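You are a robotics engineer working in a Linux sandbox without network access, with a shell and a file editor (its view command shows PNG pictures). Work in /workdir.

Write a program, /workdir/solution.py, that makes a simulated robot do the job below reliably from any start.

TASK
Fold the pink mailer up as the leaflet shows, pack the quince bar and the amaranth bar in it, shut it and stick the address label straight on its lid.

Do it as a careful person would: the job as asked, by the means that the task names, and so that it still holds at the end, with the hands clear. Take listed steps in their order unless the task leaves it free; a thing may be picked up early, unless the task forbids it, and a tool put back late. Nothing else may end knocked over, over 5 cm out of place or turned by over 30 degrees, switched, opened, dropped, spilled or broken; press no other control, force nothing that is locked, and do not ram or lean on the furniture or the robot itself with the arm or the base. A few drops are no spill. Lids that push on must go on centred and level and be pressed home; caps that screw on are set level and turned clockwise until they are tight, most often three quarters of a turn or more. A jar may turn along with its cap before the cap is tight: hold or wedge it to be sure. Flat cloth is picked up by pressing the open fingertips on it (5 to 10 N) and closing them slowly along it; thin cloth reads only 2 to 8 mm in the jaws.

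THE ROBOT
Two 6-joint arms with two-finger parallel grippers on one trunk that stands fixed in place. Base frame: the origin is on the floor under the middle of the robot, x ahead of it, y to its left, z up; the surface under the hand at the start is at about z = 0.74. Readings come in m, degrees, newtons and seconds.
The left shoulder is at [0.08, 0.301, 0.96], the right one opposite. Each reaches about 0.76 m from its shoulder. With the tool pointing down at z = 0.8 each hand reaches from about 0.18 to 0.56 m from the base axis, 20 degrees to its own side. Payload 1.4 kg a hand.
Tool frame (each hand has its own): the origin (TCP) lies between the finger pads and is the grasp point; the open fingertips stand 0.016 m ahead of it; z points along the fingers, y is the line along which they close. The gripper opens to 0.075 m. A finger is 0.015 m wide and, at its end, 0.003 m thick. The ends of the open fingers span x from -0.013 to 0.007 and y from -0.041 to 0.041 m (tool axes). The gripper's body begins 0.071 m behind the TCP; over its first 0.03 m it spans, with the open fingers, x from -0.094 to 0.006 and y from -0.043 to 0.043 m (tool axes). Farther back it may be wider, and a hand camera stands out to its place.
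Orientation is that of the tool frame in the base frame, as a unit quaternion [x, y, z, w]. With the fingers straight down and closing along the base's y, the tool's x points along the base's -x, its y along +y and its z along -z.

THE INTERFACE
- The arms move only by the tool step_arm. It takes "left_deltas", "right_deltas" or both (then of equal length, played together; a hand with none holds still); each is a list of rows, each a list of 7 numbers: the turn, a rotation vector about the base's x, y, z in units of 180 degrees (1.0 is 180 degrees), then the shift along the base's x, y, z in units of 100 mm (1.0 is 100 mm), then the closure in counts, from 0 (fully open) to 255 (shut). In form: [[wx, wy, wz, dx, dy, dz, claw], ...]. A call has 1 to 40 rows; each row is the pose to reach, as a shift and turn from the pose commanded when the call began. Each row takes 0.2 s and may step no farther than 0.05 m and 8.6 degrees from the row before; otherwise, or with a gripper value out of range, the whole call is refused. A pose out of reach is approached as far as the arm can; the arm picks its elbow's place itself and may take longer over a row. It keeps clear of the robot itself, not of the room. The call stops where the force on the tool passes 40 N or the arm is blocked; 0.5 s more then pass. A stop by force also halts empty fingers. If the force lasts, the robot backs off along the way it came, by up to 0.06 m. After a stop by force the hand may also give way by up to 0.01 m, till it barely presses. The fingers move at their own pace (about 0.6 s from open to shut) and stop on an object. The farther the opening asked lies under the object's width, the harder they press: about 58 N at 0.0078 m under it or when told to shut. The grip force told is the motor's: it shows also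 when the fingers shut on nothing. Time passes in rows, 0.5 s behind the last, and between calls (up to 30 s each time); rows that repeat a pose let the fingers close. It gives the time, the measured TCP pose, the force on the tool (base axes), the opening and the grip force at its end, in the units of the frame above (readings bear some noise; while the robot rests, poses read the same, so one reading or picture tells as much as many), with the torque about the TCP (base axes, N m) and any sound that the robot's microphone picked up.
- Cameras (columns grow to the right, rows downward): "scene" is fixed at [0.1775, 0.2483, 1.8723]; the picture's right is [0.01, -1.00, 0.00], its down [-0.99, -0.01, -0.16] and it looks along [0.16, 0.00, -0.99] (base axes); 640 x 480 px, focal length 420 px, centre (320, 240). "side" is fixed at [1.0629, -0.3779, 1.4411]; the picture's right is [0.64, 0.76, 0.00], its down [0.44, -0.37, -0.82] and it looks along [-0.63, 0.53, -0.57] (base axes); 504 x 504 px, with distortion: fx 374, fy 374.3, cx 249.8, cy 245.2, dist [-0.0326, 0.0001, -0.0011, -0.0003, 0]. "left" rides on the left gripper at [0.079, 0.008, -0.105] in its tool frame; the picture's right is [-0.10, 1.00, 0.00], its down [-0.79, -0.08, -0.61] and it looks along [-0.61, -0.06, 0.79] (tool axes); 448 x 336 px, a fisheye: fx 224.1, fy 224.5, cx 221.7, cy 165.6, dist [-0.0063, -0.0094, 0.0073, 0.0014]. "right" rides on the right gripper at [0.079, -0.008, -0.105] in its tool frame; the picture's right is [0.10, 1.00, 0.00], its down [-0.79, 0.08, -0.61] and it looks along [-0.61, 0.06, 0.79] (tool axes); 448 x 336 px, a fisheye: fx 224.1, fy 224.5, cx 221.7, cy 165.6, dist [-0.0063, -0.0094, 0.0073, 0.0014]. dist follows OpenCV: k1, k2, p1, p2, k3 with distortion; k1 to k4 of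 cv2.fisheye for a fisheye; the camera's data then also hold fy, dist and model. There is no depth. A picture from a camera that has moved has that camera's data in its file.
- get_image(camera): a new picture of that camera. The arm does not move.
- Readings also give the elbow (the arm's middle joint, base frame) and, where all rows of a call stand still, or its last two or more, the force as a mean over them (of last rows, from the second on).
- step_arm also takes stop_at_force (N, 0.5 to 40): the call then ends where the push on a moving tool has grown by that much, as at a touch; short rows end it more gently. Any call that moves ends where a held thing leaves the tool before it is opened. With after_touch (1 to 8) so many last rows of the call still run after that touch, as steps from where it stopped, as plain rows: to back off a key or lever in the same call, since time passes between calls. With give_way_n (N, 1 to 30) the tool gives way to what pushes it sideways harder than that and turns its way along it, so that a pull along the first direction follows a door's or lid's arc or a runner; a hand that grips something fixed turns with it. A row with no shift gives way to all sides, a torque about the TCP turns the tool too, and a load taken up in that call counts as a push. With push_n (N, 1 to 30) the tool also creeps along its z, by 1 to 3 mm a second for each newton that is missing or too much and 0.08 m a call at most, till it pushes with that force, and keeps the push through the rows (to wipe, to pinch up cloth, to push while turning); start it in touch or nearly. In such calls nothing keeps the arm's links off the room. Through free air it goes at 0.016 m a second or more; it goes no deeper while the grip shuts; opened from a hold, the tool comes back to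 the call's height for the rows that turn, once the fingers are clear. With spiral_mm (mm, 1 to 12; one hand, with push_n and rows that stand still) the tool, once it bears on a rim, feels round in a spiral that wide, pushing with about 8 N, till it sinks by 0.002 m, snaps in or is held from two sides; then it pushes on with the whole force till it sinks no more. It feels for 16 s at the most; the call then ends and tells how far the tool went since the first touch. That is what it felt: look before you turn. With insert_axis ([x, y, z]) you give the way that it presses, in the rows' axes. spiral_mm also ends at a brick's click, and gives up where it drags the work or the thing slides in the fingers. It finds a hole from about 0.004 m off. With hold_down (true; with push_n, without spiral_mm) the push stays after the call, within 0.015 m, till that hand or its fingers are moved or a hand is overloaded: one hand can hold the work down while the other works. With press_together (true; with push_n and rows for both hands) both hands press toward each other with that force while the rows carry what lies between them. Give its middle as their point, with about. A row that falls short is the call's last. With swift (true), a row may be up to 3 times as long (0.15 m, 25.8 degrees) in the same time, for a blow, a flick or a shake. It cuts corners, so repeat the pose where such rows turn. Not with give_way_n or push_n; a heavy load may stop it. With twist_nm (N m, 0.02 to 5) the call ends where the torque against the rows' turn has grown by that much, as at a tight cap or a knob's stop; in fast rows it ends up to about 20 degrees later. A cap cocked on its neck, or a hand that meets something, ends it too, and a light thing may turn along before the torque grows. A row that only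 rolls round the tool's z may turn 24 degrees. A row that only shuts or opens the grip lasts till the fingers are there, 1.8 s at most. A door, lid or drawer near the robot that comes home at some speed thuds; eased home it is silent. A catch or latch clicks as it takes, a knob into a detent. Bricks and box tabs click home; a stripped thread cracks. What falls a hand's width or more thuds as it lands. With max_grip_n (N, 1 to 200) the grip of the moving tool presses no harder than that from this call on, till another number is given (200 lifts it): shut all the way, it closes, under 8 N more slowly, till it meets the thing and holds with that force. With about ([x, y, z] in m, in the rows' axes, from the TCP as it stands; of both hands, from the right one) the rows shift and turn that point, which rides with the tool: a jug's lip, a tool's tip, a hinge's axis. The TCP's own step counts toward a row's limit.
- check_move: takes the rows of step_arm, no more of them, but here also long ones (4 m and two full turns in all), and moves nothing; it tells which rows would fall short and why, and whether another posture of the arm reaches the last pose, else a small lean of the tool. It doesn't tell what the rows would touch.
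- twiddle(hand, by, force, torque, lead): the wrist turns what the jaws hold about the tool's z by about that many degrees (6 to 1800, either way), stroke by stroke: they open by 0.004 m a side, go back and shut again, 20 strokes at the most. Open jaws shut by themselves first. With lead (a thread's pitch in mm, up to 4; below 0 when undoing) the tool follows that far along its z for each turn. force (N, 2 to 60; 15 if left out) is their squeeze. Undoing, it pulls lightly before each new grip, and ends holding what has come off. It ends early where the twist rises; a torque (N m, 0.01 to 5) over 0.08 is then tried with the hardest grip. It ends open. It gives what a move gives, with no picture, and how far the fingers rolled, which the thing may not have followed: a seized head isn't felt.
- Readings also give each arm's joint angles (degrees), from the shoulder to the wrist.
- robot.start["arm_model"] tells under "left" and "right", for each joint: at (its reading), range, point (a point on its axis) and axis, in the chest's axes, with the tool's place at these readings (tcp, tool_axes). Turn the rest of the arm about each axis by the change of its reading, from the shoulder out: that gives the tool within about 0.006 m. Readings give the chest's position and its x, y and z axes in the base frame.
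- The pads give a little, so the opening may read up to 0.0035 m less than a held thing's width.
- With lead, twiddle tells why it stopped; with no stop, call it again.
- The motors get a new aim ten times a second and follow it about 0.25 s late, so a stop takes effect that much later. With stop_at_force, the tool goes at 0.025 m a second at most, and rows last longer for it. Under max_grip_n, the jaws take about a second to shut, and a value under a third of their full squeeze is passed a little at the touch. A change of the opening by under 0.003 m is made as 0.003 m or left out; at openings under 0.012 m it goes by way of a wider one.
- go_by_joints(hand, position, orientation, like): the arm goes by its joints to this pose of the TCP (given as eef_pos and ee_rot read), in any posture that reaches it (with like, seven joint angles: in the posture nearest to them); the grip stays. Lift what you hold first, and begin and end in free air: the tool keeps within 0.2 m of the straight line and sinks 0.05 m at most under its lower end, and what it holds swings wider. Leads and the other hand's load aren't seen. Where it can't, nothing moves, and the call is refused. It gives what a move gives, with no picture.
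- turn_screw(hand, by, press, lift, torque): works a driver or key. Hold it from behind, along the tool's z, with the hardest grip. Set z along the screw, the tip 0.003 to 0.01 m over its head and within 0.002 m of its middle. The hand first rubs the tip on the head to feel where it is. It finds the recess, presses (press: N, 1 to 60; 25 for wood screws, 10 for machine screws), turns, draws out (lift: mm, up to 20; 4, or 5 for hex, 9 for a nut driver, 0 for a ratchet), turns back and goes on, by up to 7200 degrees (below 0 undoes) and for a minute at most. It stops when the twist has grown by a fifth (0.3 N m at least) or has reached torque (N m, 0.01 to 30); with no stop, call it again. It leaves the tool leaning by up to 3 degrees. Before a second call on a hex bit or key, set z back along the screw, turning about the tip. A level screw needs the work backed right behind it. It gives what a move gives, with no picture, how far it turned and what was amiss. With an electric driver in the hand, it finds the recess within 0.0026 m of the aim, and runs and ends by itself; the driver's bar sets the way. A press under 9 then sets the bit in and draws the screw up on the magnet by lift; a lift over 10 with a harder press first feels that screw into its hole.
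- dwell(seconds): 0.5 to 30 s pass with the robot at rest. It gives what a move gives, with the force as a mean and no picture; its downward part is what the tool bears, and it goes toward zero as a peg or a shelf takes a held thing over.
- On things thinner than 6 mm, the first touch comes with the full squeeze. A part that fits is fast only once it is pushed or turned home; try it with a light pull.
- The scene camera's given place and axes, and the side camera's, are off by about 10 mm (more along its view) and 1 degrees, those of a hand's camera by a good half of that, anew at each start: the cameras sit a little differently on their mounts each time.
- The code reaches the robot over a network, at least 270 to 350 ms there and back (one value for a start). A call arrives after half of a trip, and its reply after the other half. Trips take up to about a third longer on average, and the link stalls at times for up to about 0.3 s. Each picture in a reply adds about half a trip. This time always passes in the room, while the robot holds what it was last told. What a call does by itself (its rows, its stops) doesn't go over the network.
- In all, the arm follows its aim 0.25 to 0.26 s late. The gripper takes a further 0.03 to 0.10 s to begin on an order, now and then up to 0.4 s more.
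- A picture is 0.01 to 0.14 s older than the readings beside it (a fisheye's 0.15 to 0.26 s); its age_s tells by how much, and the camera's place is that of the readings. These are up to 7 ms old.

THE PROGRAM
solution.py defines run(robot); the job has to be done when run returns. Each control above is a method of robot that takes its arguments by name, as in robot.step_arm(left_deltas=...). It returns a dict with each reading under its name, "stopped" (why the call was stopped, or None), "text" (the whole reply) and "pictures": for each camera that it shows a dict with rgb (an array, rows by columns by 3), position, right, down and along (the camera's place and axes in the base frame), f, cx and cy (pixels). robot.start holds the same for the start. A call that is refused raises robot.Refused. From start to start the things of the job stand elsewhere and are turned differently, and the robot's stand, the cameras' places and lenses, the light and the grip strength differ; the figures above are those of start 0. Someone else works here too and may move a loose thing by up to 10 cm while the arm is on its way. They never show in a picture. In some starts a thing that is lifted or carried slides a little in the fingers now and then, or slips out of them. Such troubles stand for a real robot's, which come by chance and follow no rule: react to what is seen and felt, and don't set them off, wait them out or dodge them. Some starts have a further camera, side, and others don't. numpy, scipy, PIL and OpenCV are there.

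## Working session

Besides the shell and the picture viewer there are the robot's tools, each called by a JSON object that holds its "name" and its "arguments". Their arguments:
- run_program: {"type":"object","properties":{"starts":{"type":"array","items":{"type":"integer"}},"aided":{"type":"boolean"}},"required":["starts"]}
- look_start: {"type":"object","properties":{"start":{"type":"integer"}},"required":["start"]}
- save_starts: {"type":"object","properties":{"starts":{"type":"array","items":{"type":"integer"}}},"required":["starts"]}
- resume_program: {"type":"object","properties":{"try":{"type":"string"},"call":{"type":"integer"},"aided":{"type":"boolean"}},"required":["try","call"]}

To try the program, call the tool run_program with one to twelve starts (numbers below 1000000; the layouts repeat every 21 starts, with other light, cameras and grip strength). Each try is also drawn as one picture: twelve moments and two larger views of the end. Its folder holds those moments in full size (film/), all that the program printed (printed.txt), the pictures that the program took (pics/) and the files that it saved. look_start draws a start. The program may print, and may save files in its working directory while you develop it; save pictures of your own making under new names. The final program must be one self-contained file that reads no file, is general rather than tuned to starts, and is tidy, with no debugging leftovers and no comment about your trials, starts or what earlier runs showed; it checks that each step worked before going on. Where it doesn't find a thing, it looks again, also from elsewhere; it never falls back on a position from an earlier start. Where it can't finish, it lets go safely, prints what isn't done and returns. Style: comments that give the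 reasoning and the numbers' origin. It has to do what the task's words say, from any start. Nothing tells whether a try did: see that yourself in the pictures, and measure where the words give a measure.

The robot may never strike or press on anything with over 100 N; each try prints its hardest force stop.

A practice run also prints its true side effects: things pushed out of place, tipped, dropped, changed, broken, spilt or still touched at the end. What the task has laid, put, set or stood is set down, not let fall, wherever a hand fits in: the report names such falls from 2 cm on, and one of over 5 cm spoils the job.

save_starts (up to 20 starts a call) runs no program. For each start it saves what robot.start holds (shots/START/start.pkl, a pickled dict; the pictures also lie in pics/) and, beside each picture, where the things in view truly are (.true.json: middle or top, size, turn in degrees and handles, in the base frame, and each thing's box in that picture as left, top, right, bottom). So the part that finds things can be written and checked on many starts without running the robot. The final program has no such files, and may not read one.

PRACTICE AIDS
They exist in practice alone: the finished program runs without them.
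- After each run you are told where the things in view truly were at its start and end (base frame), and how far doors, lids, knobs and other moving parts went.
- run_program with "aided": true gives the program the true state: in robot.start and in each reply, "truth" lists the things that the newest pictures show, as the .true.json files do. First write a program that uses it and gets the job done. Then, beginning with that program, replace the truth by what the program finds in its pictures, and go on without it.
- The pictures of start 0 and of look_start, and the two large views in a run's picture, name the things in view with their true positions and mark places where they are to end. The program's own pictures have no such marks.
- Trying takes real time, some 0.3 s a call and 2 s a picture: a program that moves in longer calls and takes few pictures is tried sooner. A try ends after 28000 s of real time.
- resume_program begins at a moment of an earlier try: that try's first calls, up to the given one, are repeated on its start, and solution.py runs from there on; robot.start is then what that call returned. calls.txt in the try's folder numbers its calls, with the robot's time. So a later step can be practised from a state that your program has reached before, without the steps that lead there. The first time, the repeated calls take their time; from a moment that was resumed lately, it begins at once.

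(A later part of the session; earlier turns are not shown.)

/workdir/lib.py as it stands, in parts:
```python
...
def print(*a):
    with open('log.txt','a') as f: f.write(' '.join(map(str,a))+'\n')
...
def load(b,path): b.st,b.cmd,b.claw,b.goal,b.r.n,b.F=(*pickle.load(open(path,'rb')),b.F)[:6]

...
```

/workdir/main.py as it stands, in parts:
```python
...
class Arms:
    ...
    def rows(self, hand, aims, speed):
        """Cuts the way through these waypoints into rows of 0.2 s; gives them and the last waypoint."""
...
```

{"name": "run_program", "arguments": {"starts": [100,101,102,103,104,105]}}

```text
start 100: the program ran to its end; ended at 1338 s after 456 calls; force stops 0; side effects: none; picture: runs/123_start100/film.png
truly, at the start (base frame, m): pink mailer middle [0.469, -0.163, 0.741], turned 44.0 degrees; quince bar middle [0.597, 0.409, 0.75], turned 10.0 degrees; pink mailer inside top [0.466, -0.16, 0.743], turned 44.0 degrees; amaranth bar middle [0.432, 0.157, 0.749], turned -62.0 degrees; address label middle [0.531, -0.43, 0.815], turned -102.0 degrees; pink mailer left back ear middle [0.333, -0.176, 0.741], turned to 0.0 degrees (shut 90.0, open 0.0); pink mailer left outer wall middle [0.38, -0.247, 0.741], turned to -0.0 degrees (shut 90.0, open 0.0); pink mailer left wall top middle [0.353, -0.273, 0.741], turned to -0.0 degrees (shut 90.0, open 0.0); pink mailer left lid wing middle [0.278, -0.111, 0.741], turned to 0.0 degrees (shut 90.0, open 0.0); pink mailer back wall middle [0.41, -0.101, 0.741], turned to -0.0 degrees (shut 90.0, open 0.0); pink mailer left inner wall middle [0.326, -0.298, 0.741], turned to -0.0 degrees (shut 90.0, open 0.0); pink mailer lid middle [0.352, -0.04, 0.741], turned to -0.0 degrees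 (shut 90.0, open 0.0); pink mailer left front ear middle [0.448, -0.298, 0.741], turned to -0.0 degrees (shut 90.0, open 0.0); pink mailer tuck flap middle [0.297, 0.018, 0.741], turned to -0.0 degrees (shut 90.0, open 0.0); pink mailer front wall middle [0.527, -0.225, 0.741], turned to 0.0 degrees (shut 90.0, open 0.0); pink mailer right lid wing middle [0.426, 0.03, 0.741], turned to 0.0 degrees (shut 90.0, open 0.0)
truly, at the end (base frame, m): pink mailer middle [0.387, 0.066, 0.741], turned -81.0 degrees; quince bar middle [0.384, 0.062, 0.753], turned -80.0 degrees; pink mailer inside top [0.391, 0.066, 0.743], turned -81.0 degrees; amaranth bar middle [0.383, 0.062, 0.772], turned -79.0 degrees; address label middle [0.394, 0.048, 0.809], turned -81.0 degrees; label feeder middle [0.573, -0.439, 0.777], turned -102.0 degrees
truly, parts that move: pink mailer left back ear turns from 90 (shut) to 0 (open) degrees: 0 at the start, -28.1 to 154.9 on the way, 89.5 at the end; pink mailer left outer wall turns from 90 (shut) to 0 (open) degrees: -0 at the start, -5.9 to 90.6 on the way, 89.6 at the end; pink mailer left wall top turns from 90 (shut) to 0 (open) degrees: -0 at the start, -1.9 to 95.2 on the way, 91.9 at the end; pink mailer left lid wing turns from 90 (shut) to 0 (open) degrees: 0 at the start, 0 to 148.3 on the way, 89.1 at the end; pink mailer back wall turns from 90 (shut) to 0 (open) degrees: -0 at the start, -0 to 147.3 on the way, 91.1 at the end; pink mailer left inner wall turns from 90 (shut) to 0 (open) degrees: -0 at the start, -1.3 to 106.8 on the way, 87.5 at the end; pink mailer lid turns from 90 (shut) to 0 (open) degrees: -0 at the start, -4.4 to 91.5 on the way, 91.5 at the end; pink mailer left front ear turns from 90 (shut)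 to 0 (open) degrees: -0 at the start, -18.3 to 167 on the way, 89.5 at the end
The mailer is folded, packed, shut and labelled.

start 101: the program ran to its end; ended at 1488 s after 509 calls; force stops 0; side effects: none; picture: runs/123_start101/film.png
truly, at the start (base frame, m): pink mailer middle [0.504, -0.013, 0.741], turned 136.0 degrees; quince bar middle [0.671, 0.196, 0.75], turned 145.0 degrees; pink mailer inside top [0.501, -0.016, 0.743], turned 136.0 degrees; amaranth bar middle [0.598, 0.358, 0.749], turned 78.0 degrees; address label middle [0.46, -0.402, 0.815], turned -80.0 degrees; pink mailer tuck flap middle [0.33, -0.191, 0.741], turned to -0.0 degrees (shut 90.0, open 0.0); pink mailer lid middle [0.386, -0.134, 0.741], turned to -0.0 degrees (shut 90.0, open 0.0); pink mailer right lid wing middle [0.313, -0.062, 0.741], turned to 0.0 degrees (shut 90.0, open 0.0); pink mailer back wall middle [0.444, -0.074, 0.741], turned to -0.0 degrees (shut 90.0, open 0.0); pink mailer left lid wing middle [0.459, -0.205, 0.741], turned to 0.0 degrees (shut 90.0, open 0.0); pink mailer right back ear middle [0.369, 0.003, 0.741], turned to 0.0 degrees (shut 90.0, open 0.0); pink mailer left back ear middle [0.522, -0.148, 0.741], turned to 0.0 degrees (shut 90.0, open 0.0); pink mailer right outer wall middle [0.417, 0.073, 0.741], turned to -0.0 degrees (shut 90.0, open 0.0); pink mailer right wall top middle [0.39, 0.099, 0.741], turned to -0.0 degrees (shut 90.0, open 0.0); pink mailer right inner wall middle [0.364, 0.125, 0.741], turned to -0.0 degrees (shut 90.0, open 0.0); label feeder middle [0.502, -0.395, 0.777], turned -80.0 degrees
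truly, at the end (base frame, m): pink mailer middle [0.415, 0.072, 0.741], turned -80.0 degrees; quince bar middle [0.413, 0.072, 0.753], turned 99.0 degrees; pink mailer inside top [0.419, 0.072, 0.743], turned -80.0 degrees; amaranth bar middle [0.411, 0.07, 0.772], turned 99.0 degrees; address label middle [0.432, 0.052, 0.81], turned -81.0 degrees; label feeder middle [0.502, -0.395, 0.777], turned -80.0 degrees
truly, parts that move: pink mailer tuck flap turns from 90 (shut) to 0 (open) degrees: -0 at the start, -0 to 126.2 on the way, 88.1 at the end; pink mailer lid turns from 90 (shut) to 0 (open) degrees: -0 at the start, -4.9 to 91.5 on the way, 91.5 at the end; pink mailer right lid wing turns from 90 (shut) to 0 (open) degrees: 0 at the start, 0 to 148.9 on the way, 89.1 at the end; pink mailer back wall turns from 90 (shut) to 0 (open) degrees: -0 at the start, -0 to 147.1 on the way, 91.1 at the end; pink mailer left lid wing turns from 90 (shut) to 0 (open) degrees: 0 at the start, 0 to 149.7 on the way, 89.1 at the end; pink mailer right back ear turns from 90 (shut) to 0 (open) degrees: 0 at the start, -27.9 to 162 on the way, 90 at the end; pink mailer left back ear turns from 90 (shut) to 0 (open) degrees: 0 at the start, -27.9 to 153.4 on the way, 89.5 at the end; pink mailer right outer wall turns from 90 (shut) to 0 (open) degrees: -0 at the start, -0.1 to 90.4 on the way, 89.6 at the end
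Trouble while trying to stick the label on: stopped in row 3 (right hand): the held thing left the tool; the commanded pose is now the measured one
The mailer is folded, packed, shut and labelled.

start 102: the program ran to its end; ended at 1425 s after 508 calls; force stops 0; side effects: none; picture: runs/123_start102/film.png
truly, at the start (base frame, m): pink mailer middle [0.439, -0.071, 0.741], turned -82.0 degrees; quince bar middle [0.335, 0.393, 0.75], turned 37.0 degrees; pink mailer inside top [0.443, -0.071, 0.743], turned -82.0 degrees; amaranth bar middle [0.504, 0.317, 0.749], turned -98.0 degrees; address label middle [0.39, -0.404, 0.815], turned -126.0 degrees; pink mailer left inner wall middle [0.412, 0.123, 0.741], turned to -0.0 degrees (shut 90.0, open 0.0); pink mailer front wall middle [0.355, -0.083, 0.741], turned to 0.0 degrees (shut 90.0, open 0.0); pink mailer right front ear middle [0.371, -0.19, 0.741], turned to -0.0 degrees (shut 90.0, open 0.0); pink mailer left wall top middle [0.417, 0.087, 0.741], turned to -0.0 degrees (shut 90.0, open 0.0); pink mailer left outer wall middle [0.422, 0.05, 0.741], turned to -0.0 degrees (shut 90.0, open 0.0); pink mailer left front ear middle [0.341, 0.024, 0.741], turned to -0.0 degrees (shut 90.0, open 0.0); pink mailer right outer wall middle [0.456, -0.193, 0.741], turned to -0.0 degrees (shut 90.0, open 0.0); pink mailer right wall top middle [0.461, -0.23, 0.741], turned to -0.0 degrees (shut 90.0, open 0.0); pink mailer left back ear middle [0.507, 0.047, 0.741], turned to 0.0 degrees (shut 90.0, open 0.0); pink mailer right inner wall middle [0.466, -0.266, 0.741], turned to -0.0 degrees (shut 90.0, open 0.0); pink mailer back wall middle [0.524, -0.059, 0.741], turned to -0.0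 degrees (shut 90.0, open 0.0)
truly, at the end (base frame, m): pink mailer middle [0.396, 0.064, 0.741], turned -80.0 degrees; quince bar middle [0.395, 0.059, 0.753], turned -79.0 degrees; pink mailer inside top [0.4, 0.065, 0.743], turned -80.0 degrees; amaranth bar middle [0.394, 0.061, 0.772], turned 100.0 degrees; address label middle [0.414, 0.054, 0.81], turned -80.0 degrees; label feeder middle [0.425, -0.43, 0.777], turned -126.0 degrees
truly, parts that move: pink mailer left inner wall turns from 90 (shut) to 0 (open) degrees: -0 at the start, -0 to 110 on the way, 90.4 at the end; pink mailer front wall turns from 90 (shut) to 0 (open) degrees: 0 at the start, -0.4 to 147.1 on the way, 89.3 at the end; pink mailer right front ear turns from 90 (shut) to 0 (open) degrees: -0 at the start, -27.9 to 150.3 on the way, 89.4 at the end; pink mailer left wall top turns from 90 (shut) to 0 (open) degrees: -0 at the start, -13.3 to 98.1 on the way, 89 at the end; pink mailer left outer wall turns from 90 (shut) to 0 (open) degrees: -0 at the start, -0.1 to 90.6 on the way, 89.6 at the end; pink mailer left front ear turns from 90 (shut) to 0 (open) degrees: -0 at the start, -27.9 to 167.2 on the way, 89.5 at the end; pink mailer right outer wall turns from 90 (shut) to 0 (open) degrees: -0 at the start, -0.1 to 90.4 on the way, 89.6 at the end; pink mailer right wall top turns from 90 (shut) to 0 (open) degrees: -0 at the start, -0 to 98.1 on the way, 93.7 at the end
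Trouble while trying to stick the label on: the label has stayed on the feeder
Trouble while trying to stick the label on: the label has stayed on the feeder
The mailer is folded, packed, shut and labelled.

start 103: the program ran to its end; ended at 1417 s after 478 calls; force stops 0; side effects: none; picture: runs/123_start103/film.png
truly, at the start (base frame, m): pink mailer middle [0.45, 0.004, 0.741], turned -63.0 degrees; quince bar middle [0.58, 0.257, 0.75], turned 10.0 degrees; pink mailer inside top [0.454, 0.006, 0.743], turned -63.0 degrees; amaranth bar middle [0.54, 0.379, 0.749], turned 137.0 degrees; address label middle [0.419, -0.313, 0.815], turned -117.0 degrees; pink mailer front wall middle [0.374, -0.035, 0.741], turned to 0.0 degrees (shut 90.0, open 0.0); pink mailer right front ear middle [0.425, -0.13, 0.741], turned to -0.0 degrees (shut 90.0, open 0.0); pink mailer left front ear middle [0.326, 0.061, 0.741], turned to -0.0 degrees (shut 90.0, open 0.0); pink mailer right outer wall middle [0.506, -0.105, 0.741], turned to -0.0 degrees (shut 90.0, open 0.0); pink mailer left outer wall middle [0.394, 0.113, 0.741], turned to -0.0 degrees (shut 90.0, open 0.0); pink mailer right wall top middle [0.523, -0.138, 0.741], turned to -0.0 degrees (shut 90.0, open 0.0); pink mailer left wall top middle [0.377, 0.146, 0.741], turned to -0.0 degrees (shut 90.0, open 0.0); pink mailer right inner wall middle [0.54, -0.17, 0.741], turned to -0.0 degrees (shut 90.0, open 0.0); pink mailer back wall middle [0.526, 0.043, 0.741], turned to -0.0 degrees (shut 90.0, open 0.0); pink mailer right back ear middle [0.574, -0.053, 0.741], turned to 0.0 degrees (shut 90.0, open 0.0); pink mailer left inner wall middle [0.36, 0.179, 0.741], turned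 to -0.0 degrees (shut 90.0, open 0.0)
truly, at the end (base frame, m): pink mailer middle [0.399, 0.064, 0.741], turned -80.0 degrees; quince bar middle [0.395, 0.063, 0.753], turned -80.0 degrees; pink mailer inside top [0.403, 0.064, 0.743], turned -80.0 degrees; amaranth bar middle [0.396, 0.064, 0.772], turned 100.0 degrees; address label middle [0.404, 0.045, 0.81], turned -82.0 degrees; label feeder middle [0.457, -0.333, 0.777], turned -117.0 degrees
truly, parts that move: pink mailer front wall turns from 90 (shut) to 0 (open) degrees: 0 at the start, -0.4 to 145.9 on the way, 89.3 at the end; pink mailer right front ear turns from 90 (shut) to 0 (open) degrees: -0 at the start, -25.7 to 153.5 on the way, 89.5 at the end; pink mailer left front ear turns from 90 (shut) to 0 (open) degrees: -0 at the start, -25.7 to 167.7 on the way, 89.5 at the end; pink mailer right outer wall turns from 90 (shut) to 0 (open) degrees: -0 at the start, -0.1 to 90.4 on the way, 89.6 at the end; pink mailer left outer wall turns from 90 (shut) to 0 (open) degrees: -0 at the start, -11.5 to 90.6 on the way, 89.6 at the end; pink mailer right wall top turns from 90 (shut) to 0 (open) degrees: -0 at the start, -0 to 99.3 on the way, 93.8 at the end; pink mailer left wall top turns from 90 (shut) to 0 (open) degrees: -0 at the start, -4.9 to 98.2 on the way, 91.3 at the end; pink mailer right inner wall turns from 90 (shut) to 0 (open) degrees: -0 at the start, -0.1 to 112.8 on the way, 85.5 at the end
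The mailer is folded, packed, shut and labelled.

start 104: the program ran to its end; ended at 1401 s after 492 calls; force stops 0; side effects: none; picture: runs/123_start104/film.png
truly, at the start (base frame, m): pink mailer middle [0.331, 0.006, 0.741], turned -102.0 degrees; quince bar middle [0.281, 0.288, 0.75], turned 5.0 degrees; pink mailer inside top [0.335, 0.006, 0.743], turned -102.0 degrees; amaranth bar middle [0.5, 0.307, 0.749], turned 135.0 degrees; address label middle [0.467, -0.393, 0.815], turned -121.0 degrees; pink mailer right outer wall middle [0.306, -0.113, 0.741], turned to -0.0 degrees (shut 90.0, open 0.0); pink mailer right wall top middle [0.299, -0.15, 0.741], turned to -0.0 degrees (shut 90.0, open 0.0); pink mailer right back ear middle [0.391, -0.116, 0.741], turned to 0.0 degrees (shut 90.0, open 0.0); pink mailer right inner wall middle [0.291, -0.186, 0.741], turned to -0.0 degrees (shut 90.0, open 0.0); pink mailer right front ear middle [0.227, -0.082, 0.741], turned to -0.0 degrees (shut 90.0, open 0.0); pink mailer left front ear middle [0.271, 0.129, 0.741], turned to -0.0 degrees (shut 90.0, open 0.0); pink mailer back wall middle [0.415, -0.011, 0.741], turned to -0.0 degrees (shut 90.0, open 0.0); pink mailer front wall middle [0.248, 0.024, 0.741], turned to 0.0 degrees (shut 90.0, open 0.0); pink mailer left outer wall middle [0.356, 0.126, 0.741], turned to -0.0 degrees (shut 90.0, open 0.0); pink mailer left wall top middle [0.364, 0.163, 0.741], turned to -0.0 degrees (shut 90.0, open 0.0); pink mailer left inner wall middle [0.371, 0.199, 0.741], turned to -0.0 degrees (shut 90.0, open 0.0)
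truly, at the end (base frame, m): pink mailer middle [0.393, 0.067, 0.741], turned -80.0 degrees; quince bar middle [0.389, 0.064, 0.753], turned -81.0 degrees; pink mailer inside top [0.397, 0.068, 0.743], turned -80.0 degrees; amaranth bar middle [0.389, 0.067, 0.772], turned 99.0 degrees; address label middle [0.395, 0.049, 0.809], turned -81.0 degrees; label feeder middle [0.504, -0.415, 0.777], turned -121.0 degrees
truly, parts that move: pink mailer right outer wall turns from 90 (shut) to 0 (open) degrees: -0 at the start, -0.1 to 90.4 on the way, 89.6 at the end; pink mailer right wall top turns from 90 (shut) to 0 (open) degrees: -0 at the start, -0 to 99 on the way, 94 at the end; pink mailer right back ear turns from 90 (shut) to 0 (open) degrees: 0 at the start, -28.4 to 158 on the way, 89.5 at the end; pink mailer right inner wall turns from 90 (shut) to 0 (open) degrees: -0 at the start, -0.9 to 111.9 on the way, 85.4 at the end; pink mailer right front ear turns from 90 (shut) to 0 (open) degrees: -0 at the start, -20.6 to 150.4 on the way, 89.5 at the end; pink mailer left front ear turns from 90 (shut) to 0 (open) degrees: -0 at the start, -20.6 to 163.3 on the way, 89.5 at the end; pink mailer back wall turns from 90 (shut) to 0 (open) degrees: -0 at the start, -0 to 147.3 on the way, 91.1 at the end; pink mailer front wall turns from 90 (shut) to 0 (open) degrees: 0 at the start, -2.5 to 144 on the way, 89.3 at the end
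The mailer is folded, packed, shut and labelled.

start 105: the program ran to its end; ended at 1305 s after 454 calls; force stops 0; side effects: none; picture: runs/123_start105/film.png
truly, at the start (base frame, m): pink mailer middle [0.494, 0.119, 0.741], turned 63.0 degrees; quince bar middle [0.501, 0.56, 0.75], turned 117.0 degrees; pink mailer inside top [0.49, 0.121, 0.743], turned 63.0 degrees; amaranth bar middle [0.365, 0.464, 0.749], turned -1.0 degrees; address label middle [0.411, -0.248, 0.815], turned -89.0 degrees; pink mailer right lid wing middle [0.39, 0.287, 0.741], turned to 0.0 degrees (shut 90.0, open 0.0); pink mailer tuck flap middle [0.271, 0.233, 0.741], turned to -0.0 degrees (shut 90.0, open 0.0); pink mailer lid middle [0.343, 0.196, 0.741], turned to -0.0 degrees (shut 90.0, open 0.0); pink mailer left lid wing middle [0.297, 0.105, 0.741], turned to 0.0 degrees (shut 90.0, open 0.0); pink mailer left back ear middle [0.37, 0.062, 0.741], turned to 0.0 degrees (shut 90.0, open 0.0); pink mailer right back ear middle [0.468, 0.253, 0.741], turned to 0.0 degrees (shut 90.0, open 0.0); pink mailer left inner wall middle [0.404, -0.056, 0.741], turned to -0.0 degrees (shut 90.0, open 0.0); pink mailer left wall top middle [0.421, -0.023, 0.741], turned to -0.0 degrees (shut 90.0, open 0.0); pink mailer back wall middle [0.417, 0.158, 0.741], turned to -0.0 degrees (shut 90.0, open 0.0); pink mailer left outer wall middle [0.438, 0.01, 0.741], turned to -0.0 degrees (shut 90.0, open 0.0); pink mailer right outer wall middle [0.549, 0.228, 0.741], turned to -0.0 degrees (shut 90.0, open 0.0)
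truly, at the end (base frame, m): pink mailer middle [0.406, 0.063, 0.741], turned -82.0 degrees; quince bar middle [0.402, 0.061, 0.753], turned -82.0 degrees; pink mailer inside top [0.41, 0.064, 0.743], turned -82.0 degrees; amaranth bar middle [0.404, 0.059, 0.772], turned -83.0 degrees; address label middle [0.417, 0.047, 0.809], turned -82.0 degrees; label feeder middle [0.454, -0.247, 0.777], turned -89.0 degrees
truly, parts that move: pink mailer right lid wing turns from 90 (shut) to 0 (open) degrees: 0 at the start, 0 to 152.9 on the way, 90.2 at the end; pink mailer tuck flap turns from 90 (shut) to 0 (open) degrees: -0 at the start, -0 to 123.9 on the way, 88.1 at the end; pink mailer lid turns from 90 (shut) to 0 (open) degrees: -0 at the start, -3.2 to 91.5 on the way, 91.5 at the end; pink mailer left lid wing turns from 90 (shut) to 0 (open) degrees: 0 at the start, 0 to 152.7 on the way, 90.5 at the end; pink mailer left back ear turns from 90 (shut) to 0 (open) degrees: 0 at the start, -25.9 to 156 on the way, 89.5 at the end; pink mailer right back ear turns from 90 (shut) to 0 (open) degrees: 0 at the start, -25.9 to 157 on the way, 89.5 at the end; pink mailer left inner wall turns from 90 (shut) to 0 (open) degrees: -0 at the start, -0 to 111.1 on the way, 87.5 at the end; pink mailer left wall top turns from 90 (shut) to 0 (open) degrees: -0 at the start, -0 to 94.6 on the way, 91.9 at the end
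The mailer is folded, packed, shut and labelled.
```

```bash
cd /workdir; cat > tmp/lab.py <<'E'
import sys, numpy as np
def f(name,m,l):
    yaw=np.radians(m[2]); d=np.array(l[:2])-m[:2]
    x=d@[np.cos(yaw),np.sin(yaw)]; y=d@[-np.sin(yaw),np.cos(yaw)]
    print(name, f'x={x*1000:.0f} y={y*1000:.0f} turn={l[2]-m[2]:.0f}')
for a in sys.argv[1:]:
    v=list(map(float,a.split(',')))
    f(int(v[0]),np.array(v[1:4]),np.array(v[4:7]))
E
python3 tmp/lab.py 100,.387,.066,-81,.394,.048,-81 101,.415,.072,-80,.432,.052,-81 102,.396,.064,-80,.414,.054,-80 103,.399,.064,-80,.404,.045,-82 104,.393,.067,-80,.395,.049,-81 105,.406,.063,-82,.417,.047,-82; ls runs/123_start101 runs/123_start101/film
```

```text
100 x=19 y=4 turn=0
101 x=23 y=13 turn=-1
102 x=13 y=16 turn=0
103 x=20 y=2 turn=-2
104 x=18 y=-1 turn=-1
105 x=17 y=9 turn=0
runs/123_start101:
calls.txt
film
film.png
pics
printed.txt
solution.py

runs/123_start101/film:
00_0s.png
01_142s.png
02_280s.png
03_506s.png
04_595s.png
05_860s.png
06_1020s.png
07_1086s.png
08_1214s.png
09_1384s.png
10_1431s.png
11_1488s.png
```

View /workdir/runs/123_start101/film.png

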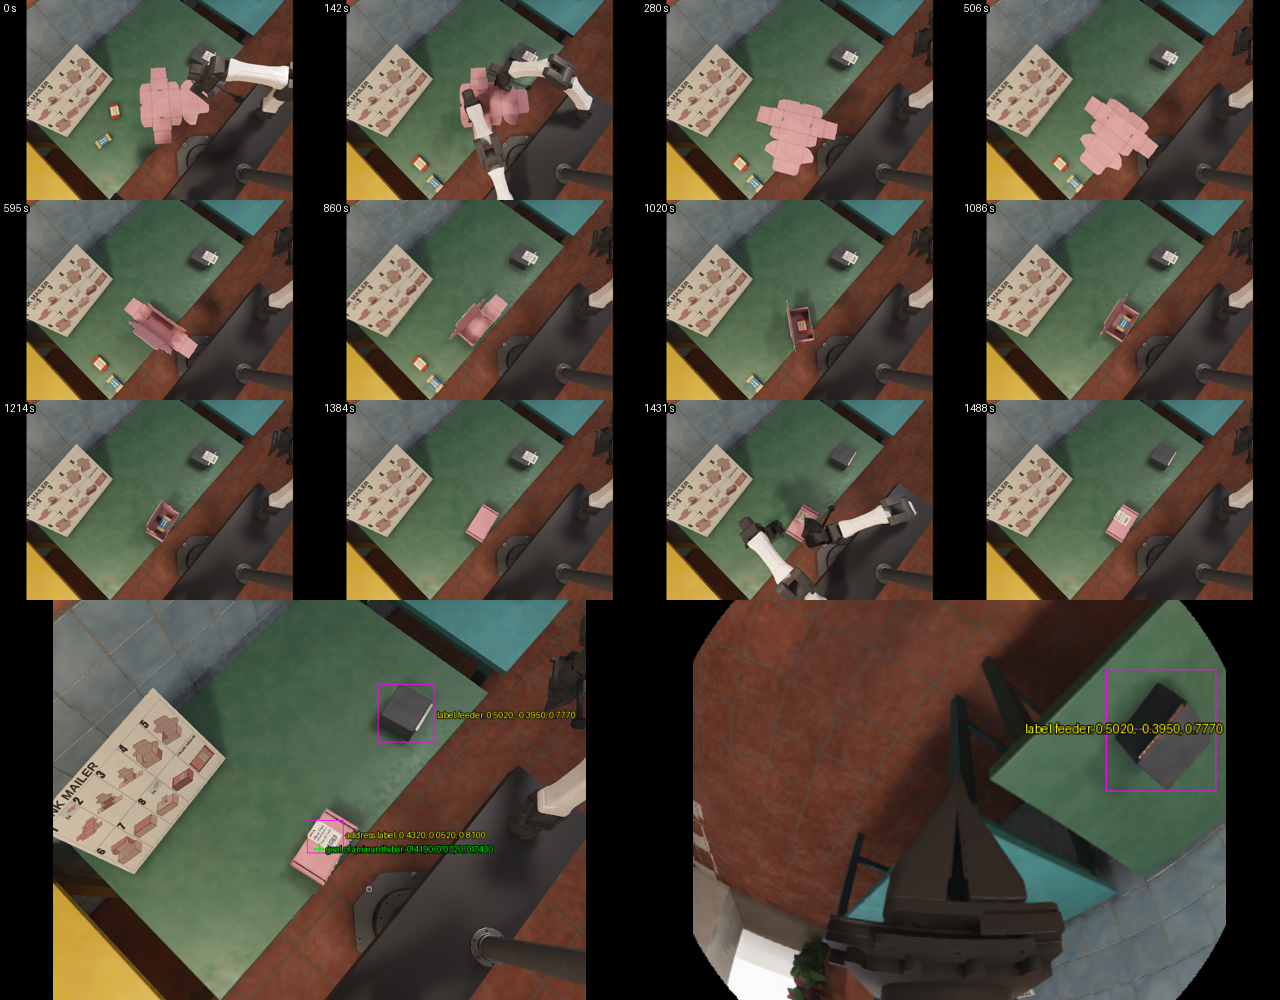

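```bash
cd /workdir; for s in 101 102; do echo == $s; tail -42 runs/123_start$s/calls.txt | cut -c1-150 | head -6; ls runs/123_start$s/pics | grep png | tail -14 | tr '\n' ' '; done; sed -n 1,254p src/d_arms.py
```

```text
== 101
468 1384.4 s get_image
469 1385.6 s get_image
470 1392.8 s step_arm
471 1393.1 s get_image
472 1395.3 s step_arm
473 1396.9 s step_arm
483_right.png 484_scene.png 504_right.png 505_scene.png 507_scene.png 508_scene.png 510_right.png 522_scene.png 523_scene.png 526_scene.png 543_scene.png 544_scene.png 546_right.png 547_scene.png == 102
467 1327.6 s get_image
468 1329.5 s step_arm
469 1330.5 s step_arm
470 1331.6 s step_arm
471 1336.3 s step_arm
472 1337.3 s go_by_joints
489_right.png 496_scene.png 497_scene.png 499_right.png 505_right.png 512_scene.png 513_scene.png 515_right.png 521_right.png 524_scene.png 541_scene.png 542_scene.png 544_right.png 545_scene.png # ------------------------------------------------------------------------------------- calibration

# An arm's errors: six joint offsets (degrees), the sag of joints 2 to 5 (degrees per N m), the shift of
# its shoulder (mm) and, last, the nudge of its camera on the mount. The doubts follow the stated few
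# degrees and millimetres.
USUAL_ERRORS = np.r_[0, 0, -1, 0, 0, 0, 0, 0.3, 0.2, 0.2, np.zeros(9)]
ARM_DOUBT = np.r_[0.7, 0.9, 1.6, 2, 1.5, 2.8, 0.05, 0.08, 0.3, 0.3, 9, 5, 6, 6, 6, 7, 0.6, 0.6, 0.6]
SCENE_DOUBT = np.array([12, 12, 18, 1, 1, 1])
OPEN_TIPS = block((6,), (-39, 39))          # the open fingers' corners on the camera's side
View = namedtuple('View', 'camera picture stand on_blank weight')


def error_basis(hand, pose):
    """How each joint offset, each sag and the shoulder's shift nudge the fingertips at this pose."""
    lines, points, (tip, axes) = links(hand, joints(hand, *pose))
    jacobian = np.vstack([np.cross(lines, tip - points).T * np.radians(1000), lines.T])
    # Rough masses (kg) and centres of the links beyond each joint; the fitted sags take up the scale.
    masses = [(1.47, (points[1] + points[2]) / 2), (0.98, (points[2] + points[3]) / 2),
              (0.47, (points[3] + points[4]) / 2), (0.4, points[4] + 0.02 * axes[:, 2]),
              (0.7, points[4] + 0.085 * axes[:, 2])]
    torques = [lines[k] @ sum(np.cross(centre - points[k], -9.81 * mass * Z) for mass, centre in masses[k - 1:])
               for k in range(1, 5)]
    return np.hstack([jacobian, jacobian[:, 1:5] * torques, np.eye(6, 3)])


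class Calibration:
    """The errors of both arms and all three cameras, fitted to pictures of the flat blank."""

    def __init__(self):
        self.errors = {LEFT: USUAL_ERRORS, RIGHT: USUAL_ERRORS, 'scene': np.zeros(6)}
        self.views = []
        self.stands = []                    # the places (mm, mm, degrees) where the blank was viewed

    def true(self, hand, reading):
        return nudged(reading, error_basis(hand, reading) @ self.errors[hand][:-6])

    def reading(self, hand, pose):
        reading = pose
        for _ in range(2):
            reading = nudged(reading, apart(pose, self.true(hand, reading)))
        return reading

    @staticmethod
    def camera_pose(picture, errors):
        if picture.basis is None:
            return nudged(picture.told, errors)
        return compose(nudged(picture.reading, picture.basis @ errors[:-6]), nudged(picture.mount, errors[-6:]))

    def view(self, camera, picture, state):
        """Where this picture was taken from, as seen from the blank; None if it doesn't show that."""
        found = picture.find_mailer(state, 0.15, 15)
        state = dict(zip(PLACE, found))
        fit = fit_camera(picture, state) if found.score > 0.15 else None
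        if fit is None:
            return None
        pose, covariance = fit
        if camera in HANDS:                 # friction in the joints leaves this much unexplained
            covariance = covariance + np.diag([1.2, 1.2, 1.2, 0.18, 0.18, 0.18]) ** 2
        return View(camera, picture, len(self.stands), compose(inverse(box_pose(state)), pose),
                    np.linalg.cholesky(np.linalg.inv(covariance)).T)

    def add(self, views, state):
        """Fits all errors anew, with these views of the blank at one more stand; gives its place."""
        self.views += views
        self.stands.append([state['x'] * 1000, state['y'] * 1000, state['yaw']])
        # The fingertips in the hand's own pictures tie its camera to the point that does the work.
        tips = {}
        for hand in HANDS:
            pictures = [view.picture for view in self.views if view.camera == hand]
            tips[hand] = pictures[0], find_fingertips(pictures, pictures[0].project(OPEN_TIPS, pictures[0].mount))

        def unpack(x):
            *errors, stands = np.split(x, np.cumsum([len(errors) for errors in self.errors.values()]))
            return dict(zip(self.errors, errors)), stands.reshape(-1, 3)

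        def residuals(x):
            errors, stands = unpack(x)
            blanks = [standing(x / 1000, y / 1000, yaw) for x, y, yaw in stands]
            parts = [view.weight @ apart(self.camera_pose(view.picture, errors[view.camera]),
                                         compose(blanks[view.stand], view.on_blank)) for view in self.views]
            for hand, (picture, pixels) in tips.items():
                parts += [(picture.project(OPEN_TIPS, nudged(picture.mount, errors[hand][-6:])) - pixels).ravel(),
                          (errors[hand] - USUAL_ERRORS) / ARM_DOUBT]
            return np.concatenate(parts + [errors['scene'] / SCENE_DOUBT])

        x = np.concatenate([*self.errors.values(), *self.stands])
        self.errors, stands = unpack(least_squares(residuals, x, 2.5, 4)[0])
        self.stands = list(stands)
        return dict(zip(PLACE, stands[-1] / (1000, 1000, 1)))


# ------------------------------------------------------------------------------------------ motion

# A waypoint: the fingertips' true place, the tool's axes, the jaws' gap (mm) and the force (N) that
# the fingertips are to exert there. What is left out stays as it was.
Aim = namedtuple('Aim', 'tip axes gap push', defaults=(None,) * 4)
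STILL, RELAX, SHUT = Aim(), Aim(push=ZERO), Aim(gap=0)
OPEN = 75


class Arms:
    """Moves the fingertips to true places, with a force where one is asked for."""

    def __init__(self, robot):
        self.robot = robot
        self.reply = robot.start
        self.calibration = Calibration()
        self.heard = ''
        self.sent, self.aim = {}, {}
        for hand in HANDS:
            self.take_up(hand, min(self.width(hand), OPEN))

    def width(self, hand):
        return self.reply[f'{hand}_width'] * 1000

    def reading(self, hand):
        axes = Rotation.from_quat(self.reply[f'{hand}_ee_rot']).as_matrix()
        return self.reply[f'{hand}_eef_pos'] + axes @ TIP, axes

    def tip(self, hand):
        return self.calibration.true(hand, self.reading(hand))[0]

    def take_up(self, hand, gap):
        """Goes on from where the hand is: after a stop, the robot's command is its measured pose."""
        self.sent[hand] = self.reading(hand)
        self.aim[hand] = Aim(*self.calibration.true(hand, self.sent[hand]), gap, ZERO)

    def picture(self, camera):
        picture = Picture(self.robot.get_image(camera=camera)['pictures'][camera])
        if camera in HANDS:
            picture.reading = self.reading(camera)
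            picture.basis = error_basis(camera, picture.reading)
            picture.mount = compose(inverse(picture.reading), picture.told)
        picture.pose = self.calibration.camera_pose(picture, self.calibration.errors[camera])
        return picture

    def wait(self, seconds):
        self.reply = self.robot.dwell(seconds=seconds)

    def reachable(self, hand, tip, axes, spare=10):
        # The limits hold for the pose as it is commanded; the first test only saves time.
        return (in_range(hand, tip, axes, spare - 6)
                and in_range(hand, *self.calibration.reading(hand, (tip, axes)), spare))

    def leaning(self, hand, tip, axes, spare=8):
        """These axes with no more lean than the arm needs at that place; None if no lean will do."""
        return next((axes for axes in leans(hand, tip, axes, 36) if self.reachable(hand, tip, axes, spare)), None)

    def command(self, hand, aim):
        """The pose to command: the joints are springs, so a force is asked for by aiming beyond."""
        tip, axes = self.calibration.reading(hand, aim[:2])
        if aim.push.any():
            angles = joints(hand, tip, axes)
            lines, points, _ = links(hand, angles)
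            tip, axes = links(hand, angles + np.degrees(np.cross(lines, tip - points) @ aim.push / STIFFNESS))[2]
        # At the end of the arm's reach, a few degrees of lean do less harm than falling short.
        return tip, next((axes for axes in leans(hand, tip, axes, 12) if in_range(hand, tip, axes, 1)), axes)

    def rows(self, hand, aims, speed):
        """Cuts the way through these waypoints into rows of 0.2 s; gives them and the last waypoint."""
        def between(a, b, count):
            turn = rotation_vector(b[1] @ a[1].T)
            return [(a[0] + (b[0] - a[0]) * t, rotation(turn * t) @ a[1], t) for t in np.arange(1, count + 1) / count]

        def tcp(pose):
            return pose[0] - pose[1] @ TIP, pose[1]

        last, sent, rows = self.aim[hand], tcp(self.sent[hand]), []
        for aim in aims:
            aim = Aim(*(old if new is None else new for old, new in zip(last, aim)))
            shift, turn = np.linalg.norm(apart(aim, last).reshape(2, 3), axis=1)
            count = max(shift / (speed * 200), turn / 8, abs(aim.gap - last.gap) / 18.8,
                        np.linalg.norm(aim.push - last.push) / 3, 1)
            for tip, axes, t in between(last, aim, int(np.ceil(count - 1e-6))):
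                pose = tcp(self.command(hand, Aim(tip, axes, push=last.push + (aim.push - last.push) * t)))
                claw = round(255 * (1 - np.clip(last.gap + (aim.gap - last.gap) * t, 0, OPEN) / OPEN))
                # A row may step 50 mm and 8.6 degrees at the most.
                pieces = int((np.linalg.norm(apart(pose, sent).reshape(2, 3), axis=1) / (49, 8.5)).max()) + 1
                rows += [(place, axes, claw) for place, axes, _ in between(sent, pose, pieces)]
                sent = pose
            last = aim
        return rows, last

    def move(self, paths, speed=0.1, **options):
        """Moves each hand in `paths` through its waypoints; the one with the shorter way waits at its end."""
        plans = {hand: self.rows(hand, aims, speed) for hand, aims in paths.items()}
        count = max(len(rows) for rows, _ in plans.values())
        for first in range(0, count, 40):
            deltas, ends = {}, {}
            for hand, (rows, _) in plans.items():
                rows = (rows + rows[-1:] * count)[first:min(first + 40, count)]
                tip, axes = self.sent[hand]
                deltas[f'{hand}_deltas'] = [
                    [*(rotation_vector(row[1] @ axes.T) / 180).tolist(),
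                     *((row[0] - tip + axes @ TIP) * 10).tolist(), int(row[2])] for row in rows]
                ends[hand] = rows[-1][0] + rows[-1][1] @ TIP, rows[-1][1]
            try:
                self.reply = self.robot.step_arm(**deltas, **options)
            except self.robot.Refused as refusal:
                for hand in paths:
                    self.aim[hand] = Aim(*self.calibration.true(hand, self.sent[hand]), self.aim[hand].gap, ZERO)
                raise Trouble(f'a move was refused: {refusal}')
            self.heard += str(self.reply.get('heard', ''))
            self.sent.update(ends)
            if self.reply['stopped'] or 'out of reach' in self.reply['text']:
                for hand in HANDS if self.reply['stopped'] else paths:
                    self.take_up(hand, self.width(hand) if hand in paths else self.aim[hand].gap)
                raise Trouble(self.reply['stopped'] or 'a pose was out of reach')
        self.aim.update({hand: last for hand, (_, last) in plans.items()})

    def go(self, hand, *aims, **options):
        self.move({hand: aims}, **options)

    def shifted(self, hand, by, **changes):
        return Aim(self.aim[hand].tip + by, **changes)

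    def raised(self, hand, aim, by):
        """An aim shifted by this vector, where the wrist may need more lean."""
        axes = self.leaning(hand, aim.tip + by, aim.axes, 5)
        return Aim(aim.tip + by, aim.axes if axes is None else axes, aim.gap)

    def swing(self, hand, aim):
        """Waypoints to an aim along which all joints turn evenly, never under the straight line."""
        start = self.aim[hand]
        first, last = joints(hand, *start[:2]), joints(hand, *aim[:2])
        count = int((np.linalg.norm(apart(aim, start).reshape(2, 3), axis=1) / (35, 6.5)).max()) + 1
        way = []
        for t in np.arange(1, count) / count:
            tip, axes = links(hand, first + (last - first) * t)[2]
            tip[2] = max(tip[2], start.tip[2] + (aim.tip[2] - start.tip[2]) * t)
            way.append(Aim(tip, axes, aim.gap))
        return way + [aim]

    def park(self, *hands, out=60):
        """Swings the hands out to their sides, where they hide nothing from the scene camera."""
        paths = {}
        for hand in hands or HANDS:
            turn = -out * SIGN[hand]
            tip = shoulder(hand) + 0.285 * toward(turn) - 0.01 * Z
            if np.linalg.norm(self.aim[hand].tip - tip) > 0.005:
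                paths[hand] = self.swing(hand, Aim(tip, lean(turn, 5, turn + 180)))
        if paths:
            self.move(paths, speed=0.24)

    def settle(self, hand):
        """After a row that fell short, the robot's command is not known; going by joints sets it anew."""
        tip, axes = self.sent[hand]
        try:
            self.reply = self.robot.go_by_joints(hand=hand, position=(tip - axes @ TIP).tolist(),
                                                 orientation=Rotation.from_matrix(axes).as_quat().tolist())
        except self.robot.Refused as refusal:
            raise Trouble(f'a move was refused: {refusal}')
```

```bash
cd /workdir; cat > tmp/heldm.py <<'E'
import sys, glob, json, numpy as np, cv2, os, re
run=sys.argv[1]; rows=[]
def proj(j,p):
    d=np.array(p)-j['position']; return int(j['cx']+j['f']*(d@j['right'])/(d@j['along'])), int(j['cy']+j['f']*(d@j['down'])/(d@j['along']))
for d in sorted(glob.glob(f'runs/{run}_start*')):
    fs=sorted(glob.glob(d+'/pics/*_scene.png'))
    # held picture: the last scene picture followed by a gap of 17 numbers
    ns=[int(os.path.basename(f)[:3]) for f in fs]
    k=max(i for i in range(len(ns)-1) if ns[i+1]-ns[i]>=15)
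    col=[]
    for f in (fs[k],fs[-1]):
        j=json.load(open(f[:-4]+'.json')); im=cv2.imread(f)
        u,v=proj(j,[0.39,0.06,0.82]); 
        im=cv2.copyMakeBorder(im,60,60,60,60,0); c=im[v+60-50:v+60+50,u+60-50:u+60+50]
        c=cv2.resize(c,None,fx=3,fy=3,interpolation=cv2.INTER_CUBIC); cv2.putText(c,d[-3:]+' '+os.path.basename(f)[:3],(3,15),0,0.5,(0,255,255),1); col.append(c)
    rows.append(np.vstack(col))
cv2.imwrite('tmp/m.png',np.hstack(rows))
E
python3 tmp/heldm.py 123
```

```text
(no output)
```

View /workdir/tmp/m.png

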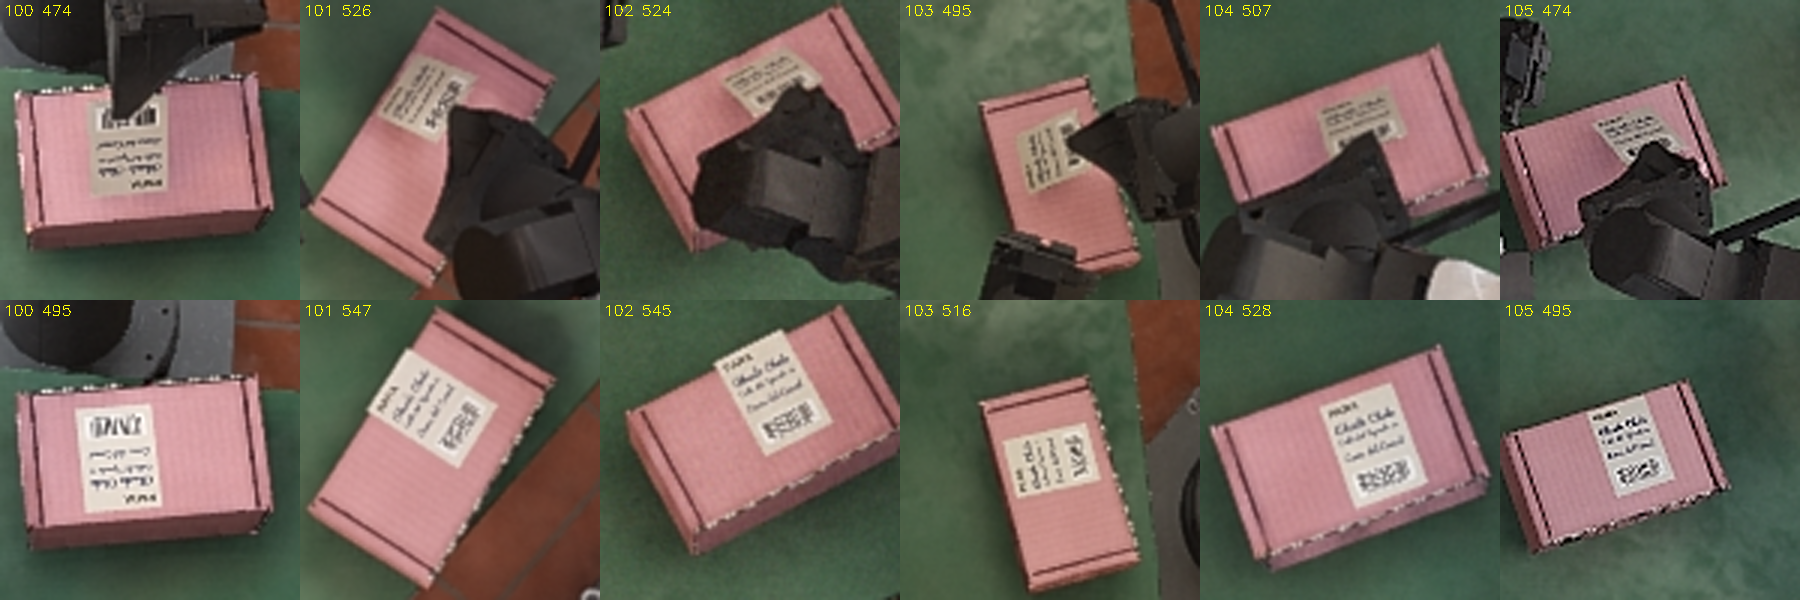

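```bash
cd /workdir; grep -l "held" runs/1[12]*/dev.log | while read f; do echo "$f: $(grep -h '^   held' $f | tr '\n' ';' | cut -c1-200)"; done; grep -n "held" dev.py; grep -A28 "== stick" runs/121_start40/dev.log | cut -c1-190
```

```text
runs/112_start21/dev.log: 
runs/113_start21/dev.log: 
runs/113_start28/dev.log: 
runs/117_start31/dev.log:    held [48.  5.  5. 84.];
runs/120_start29/dev.log: 
runs/120_start30/dev.log: 
runs/120_start31/dev.log: 
runs/120_start34/dev.log: 
runs/120_start36/dev.log: 
runs/121_start31/dev.log:    held 49;
runs/121_start33/dev.log: 
runs/121_start35/dev.log:    held 63;
runs/121_start40/dev.log:    held 45;
50:_fh=Picture.__dict__.get("_orig") or Picture.find_held_label; Picture._orig=_fh
52:    r=_fh(p,*a); SPY[0].say('   held',round(r)); return r
53:Picture.find_held_label=fh; SPY=[None]
== stick the label on (call 446)
447 1317s from_above:924<stick_label scene 
   look {'x': 399, 'y': 68, 'yaw': -81} true (400, 67, -81) {}
448 1317s overview:896<search scene 
   found the label [422.0, -309.0, -27.0, 100.0]
449 1324s peel_label:1837<stick_label R[327,-44,139]w52f2 
450 1324s peel_label:1838<stick_label right 
451 1327s peel_label:1850<stick_label R[358,-67,79]w42f4 
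452 1329s peel_label:1851<stick_label R[372,-51,77]w42f2 
453 1334s peel_label:1856<stick_label R[367,-55,82]w0f2 label=(419,-314,824,-118,'tilt2')
454 1335s peel_label:1857<stick_label R[367,-55,82]w0f1 
455 1340s peel_label:1859<stick_label R[346,-83,200]w0f2 label=(383,-292,925,-118,'tilt44')
456 1340s peel_label:1860<stick_label right 
457 1347s lay_label:1877<stick_label L[-110,64,160]w0f6 R[19,-5,162]w0f4 label=(407,52,885,-82,'tilt49')
458 1348s lay_label:1879<stick_label R[18,-4,132]w0f3 label=(408,52,854,-82,'tilt49')
459 1348s lay_label:1881<stick_label scene 
   held 45
460 1354s lay_label:1885<stick_label R[16,-7,79]w0f2 box=(398,66,-81) quince=(395,63,753,-81) amaranth=(395,64,772,100) label=(416,52,820,-82,'tilt3')
461 1356s lay_label:1887<stick_label L[7,33,92]w0f2 label=(416,52,820,-82,'tilt4')
462 1358s press_label:1865<lay_label L[18,24,76]w0f6 
463 1360s press_label:1866<lay_label L[18,23,72]w0f11 label=(416,52,819,-82,'tilt1')
464 1362s lay_label:1889<stick_label R[17,-36,79]w14f3 label=(412,51,810,-82,'tilt2')
465 1365s lay_label:1891<stick_label R[150,-60,149]w14f5 
466 1367s press_label:1865<lay_label L[18,0,77]w0f2 label=(412,51,810,-82,'tilt3')
467 1369s press_label:1866<lay_label L[16,-1,71]w0f11 
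468 1371s press_label:1865<lay_label L[18,-18,76]w0f1 
469 1373s press_label:1866<lay_label L[17,-19,71]w0f9 
470 1375s press_label:1865<lay_label L[18,-31,78]w0f1 
471 1377s press_label:1866<lay_label L[16,-33,71]w0f10 
```

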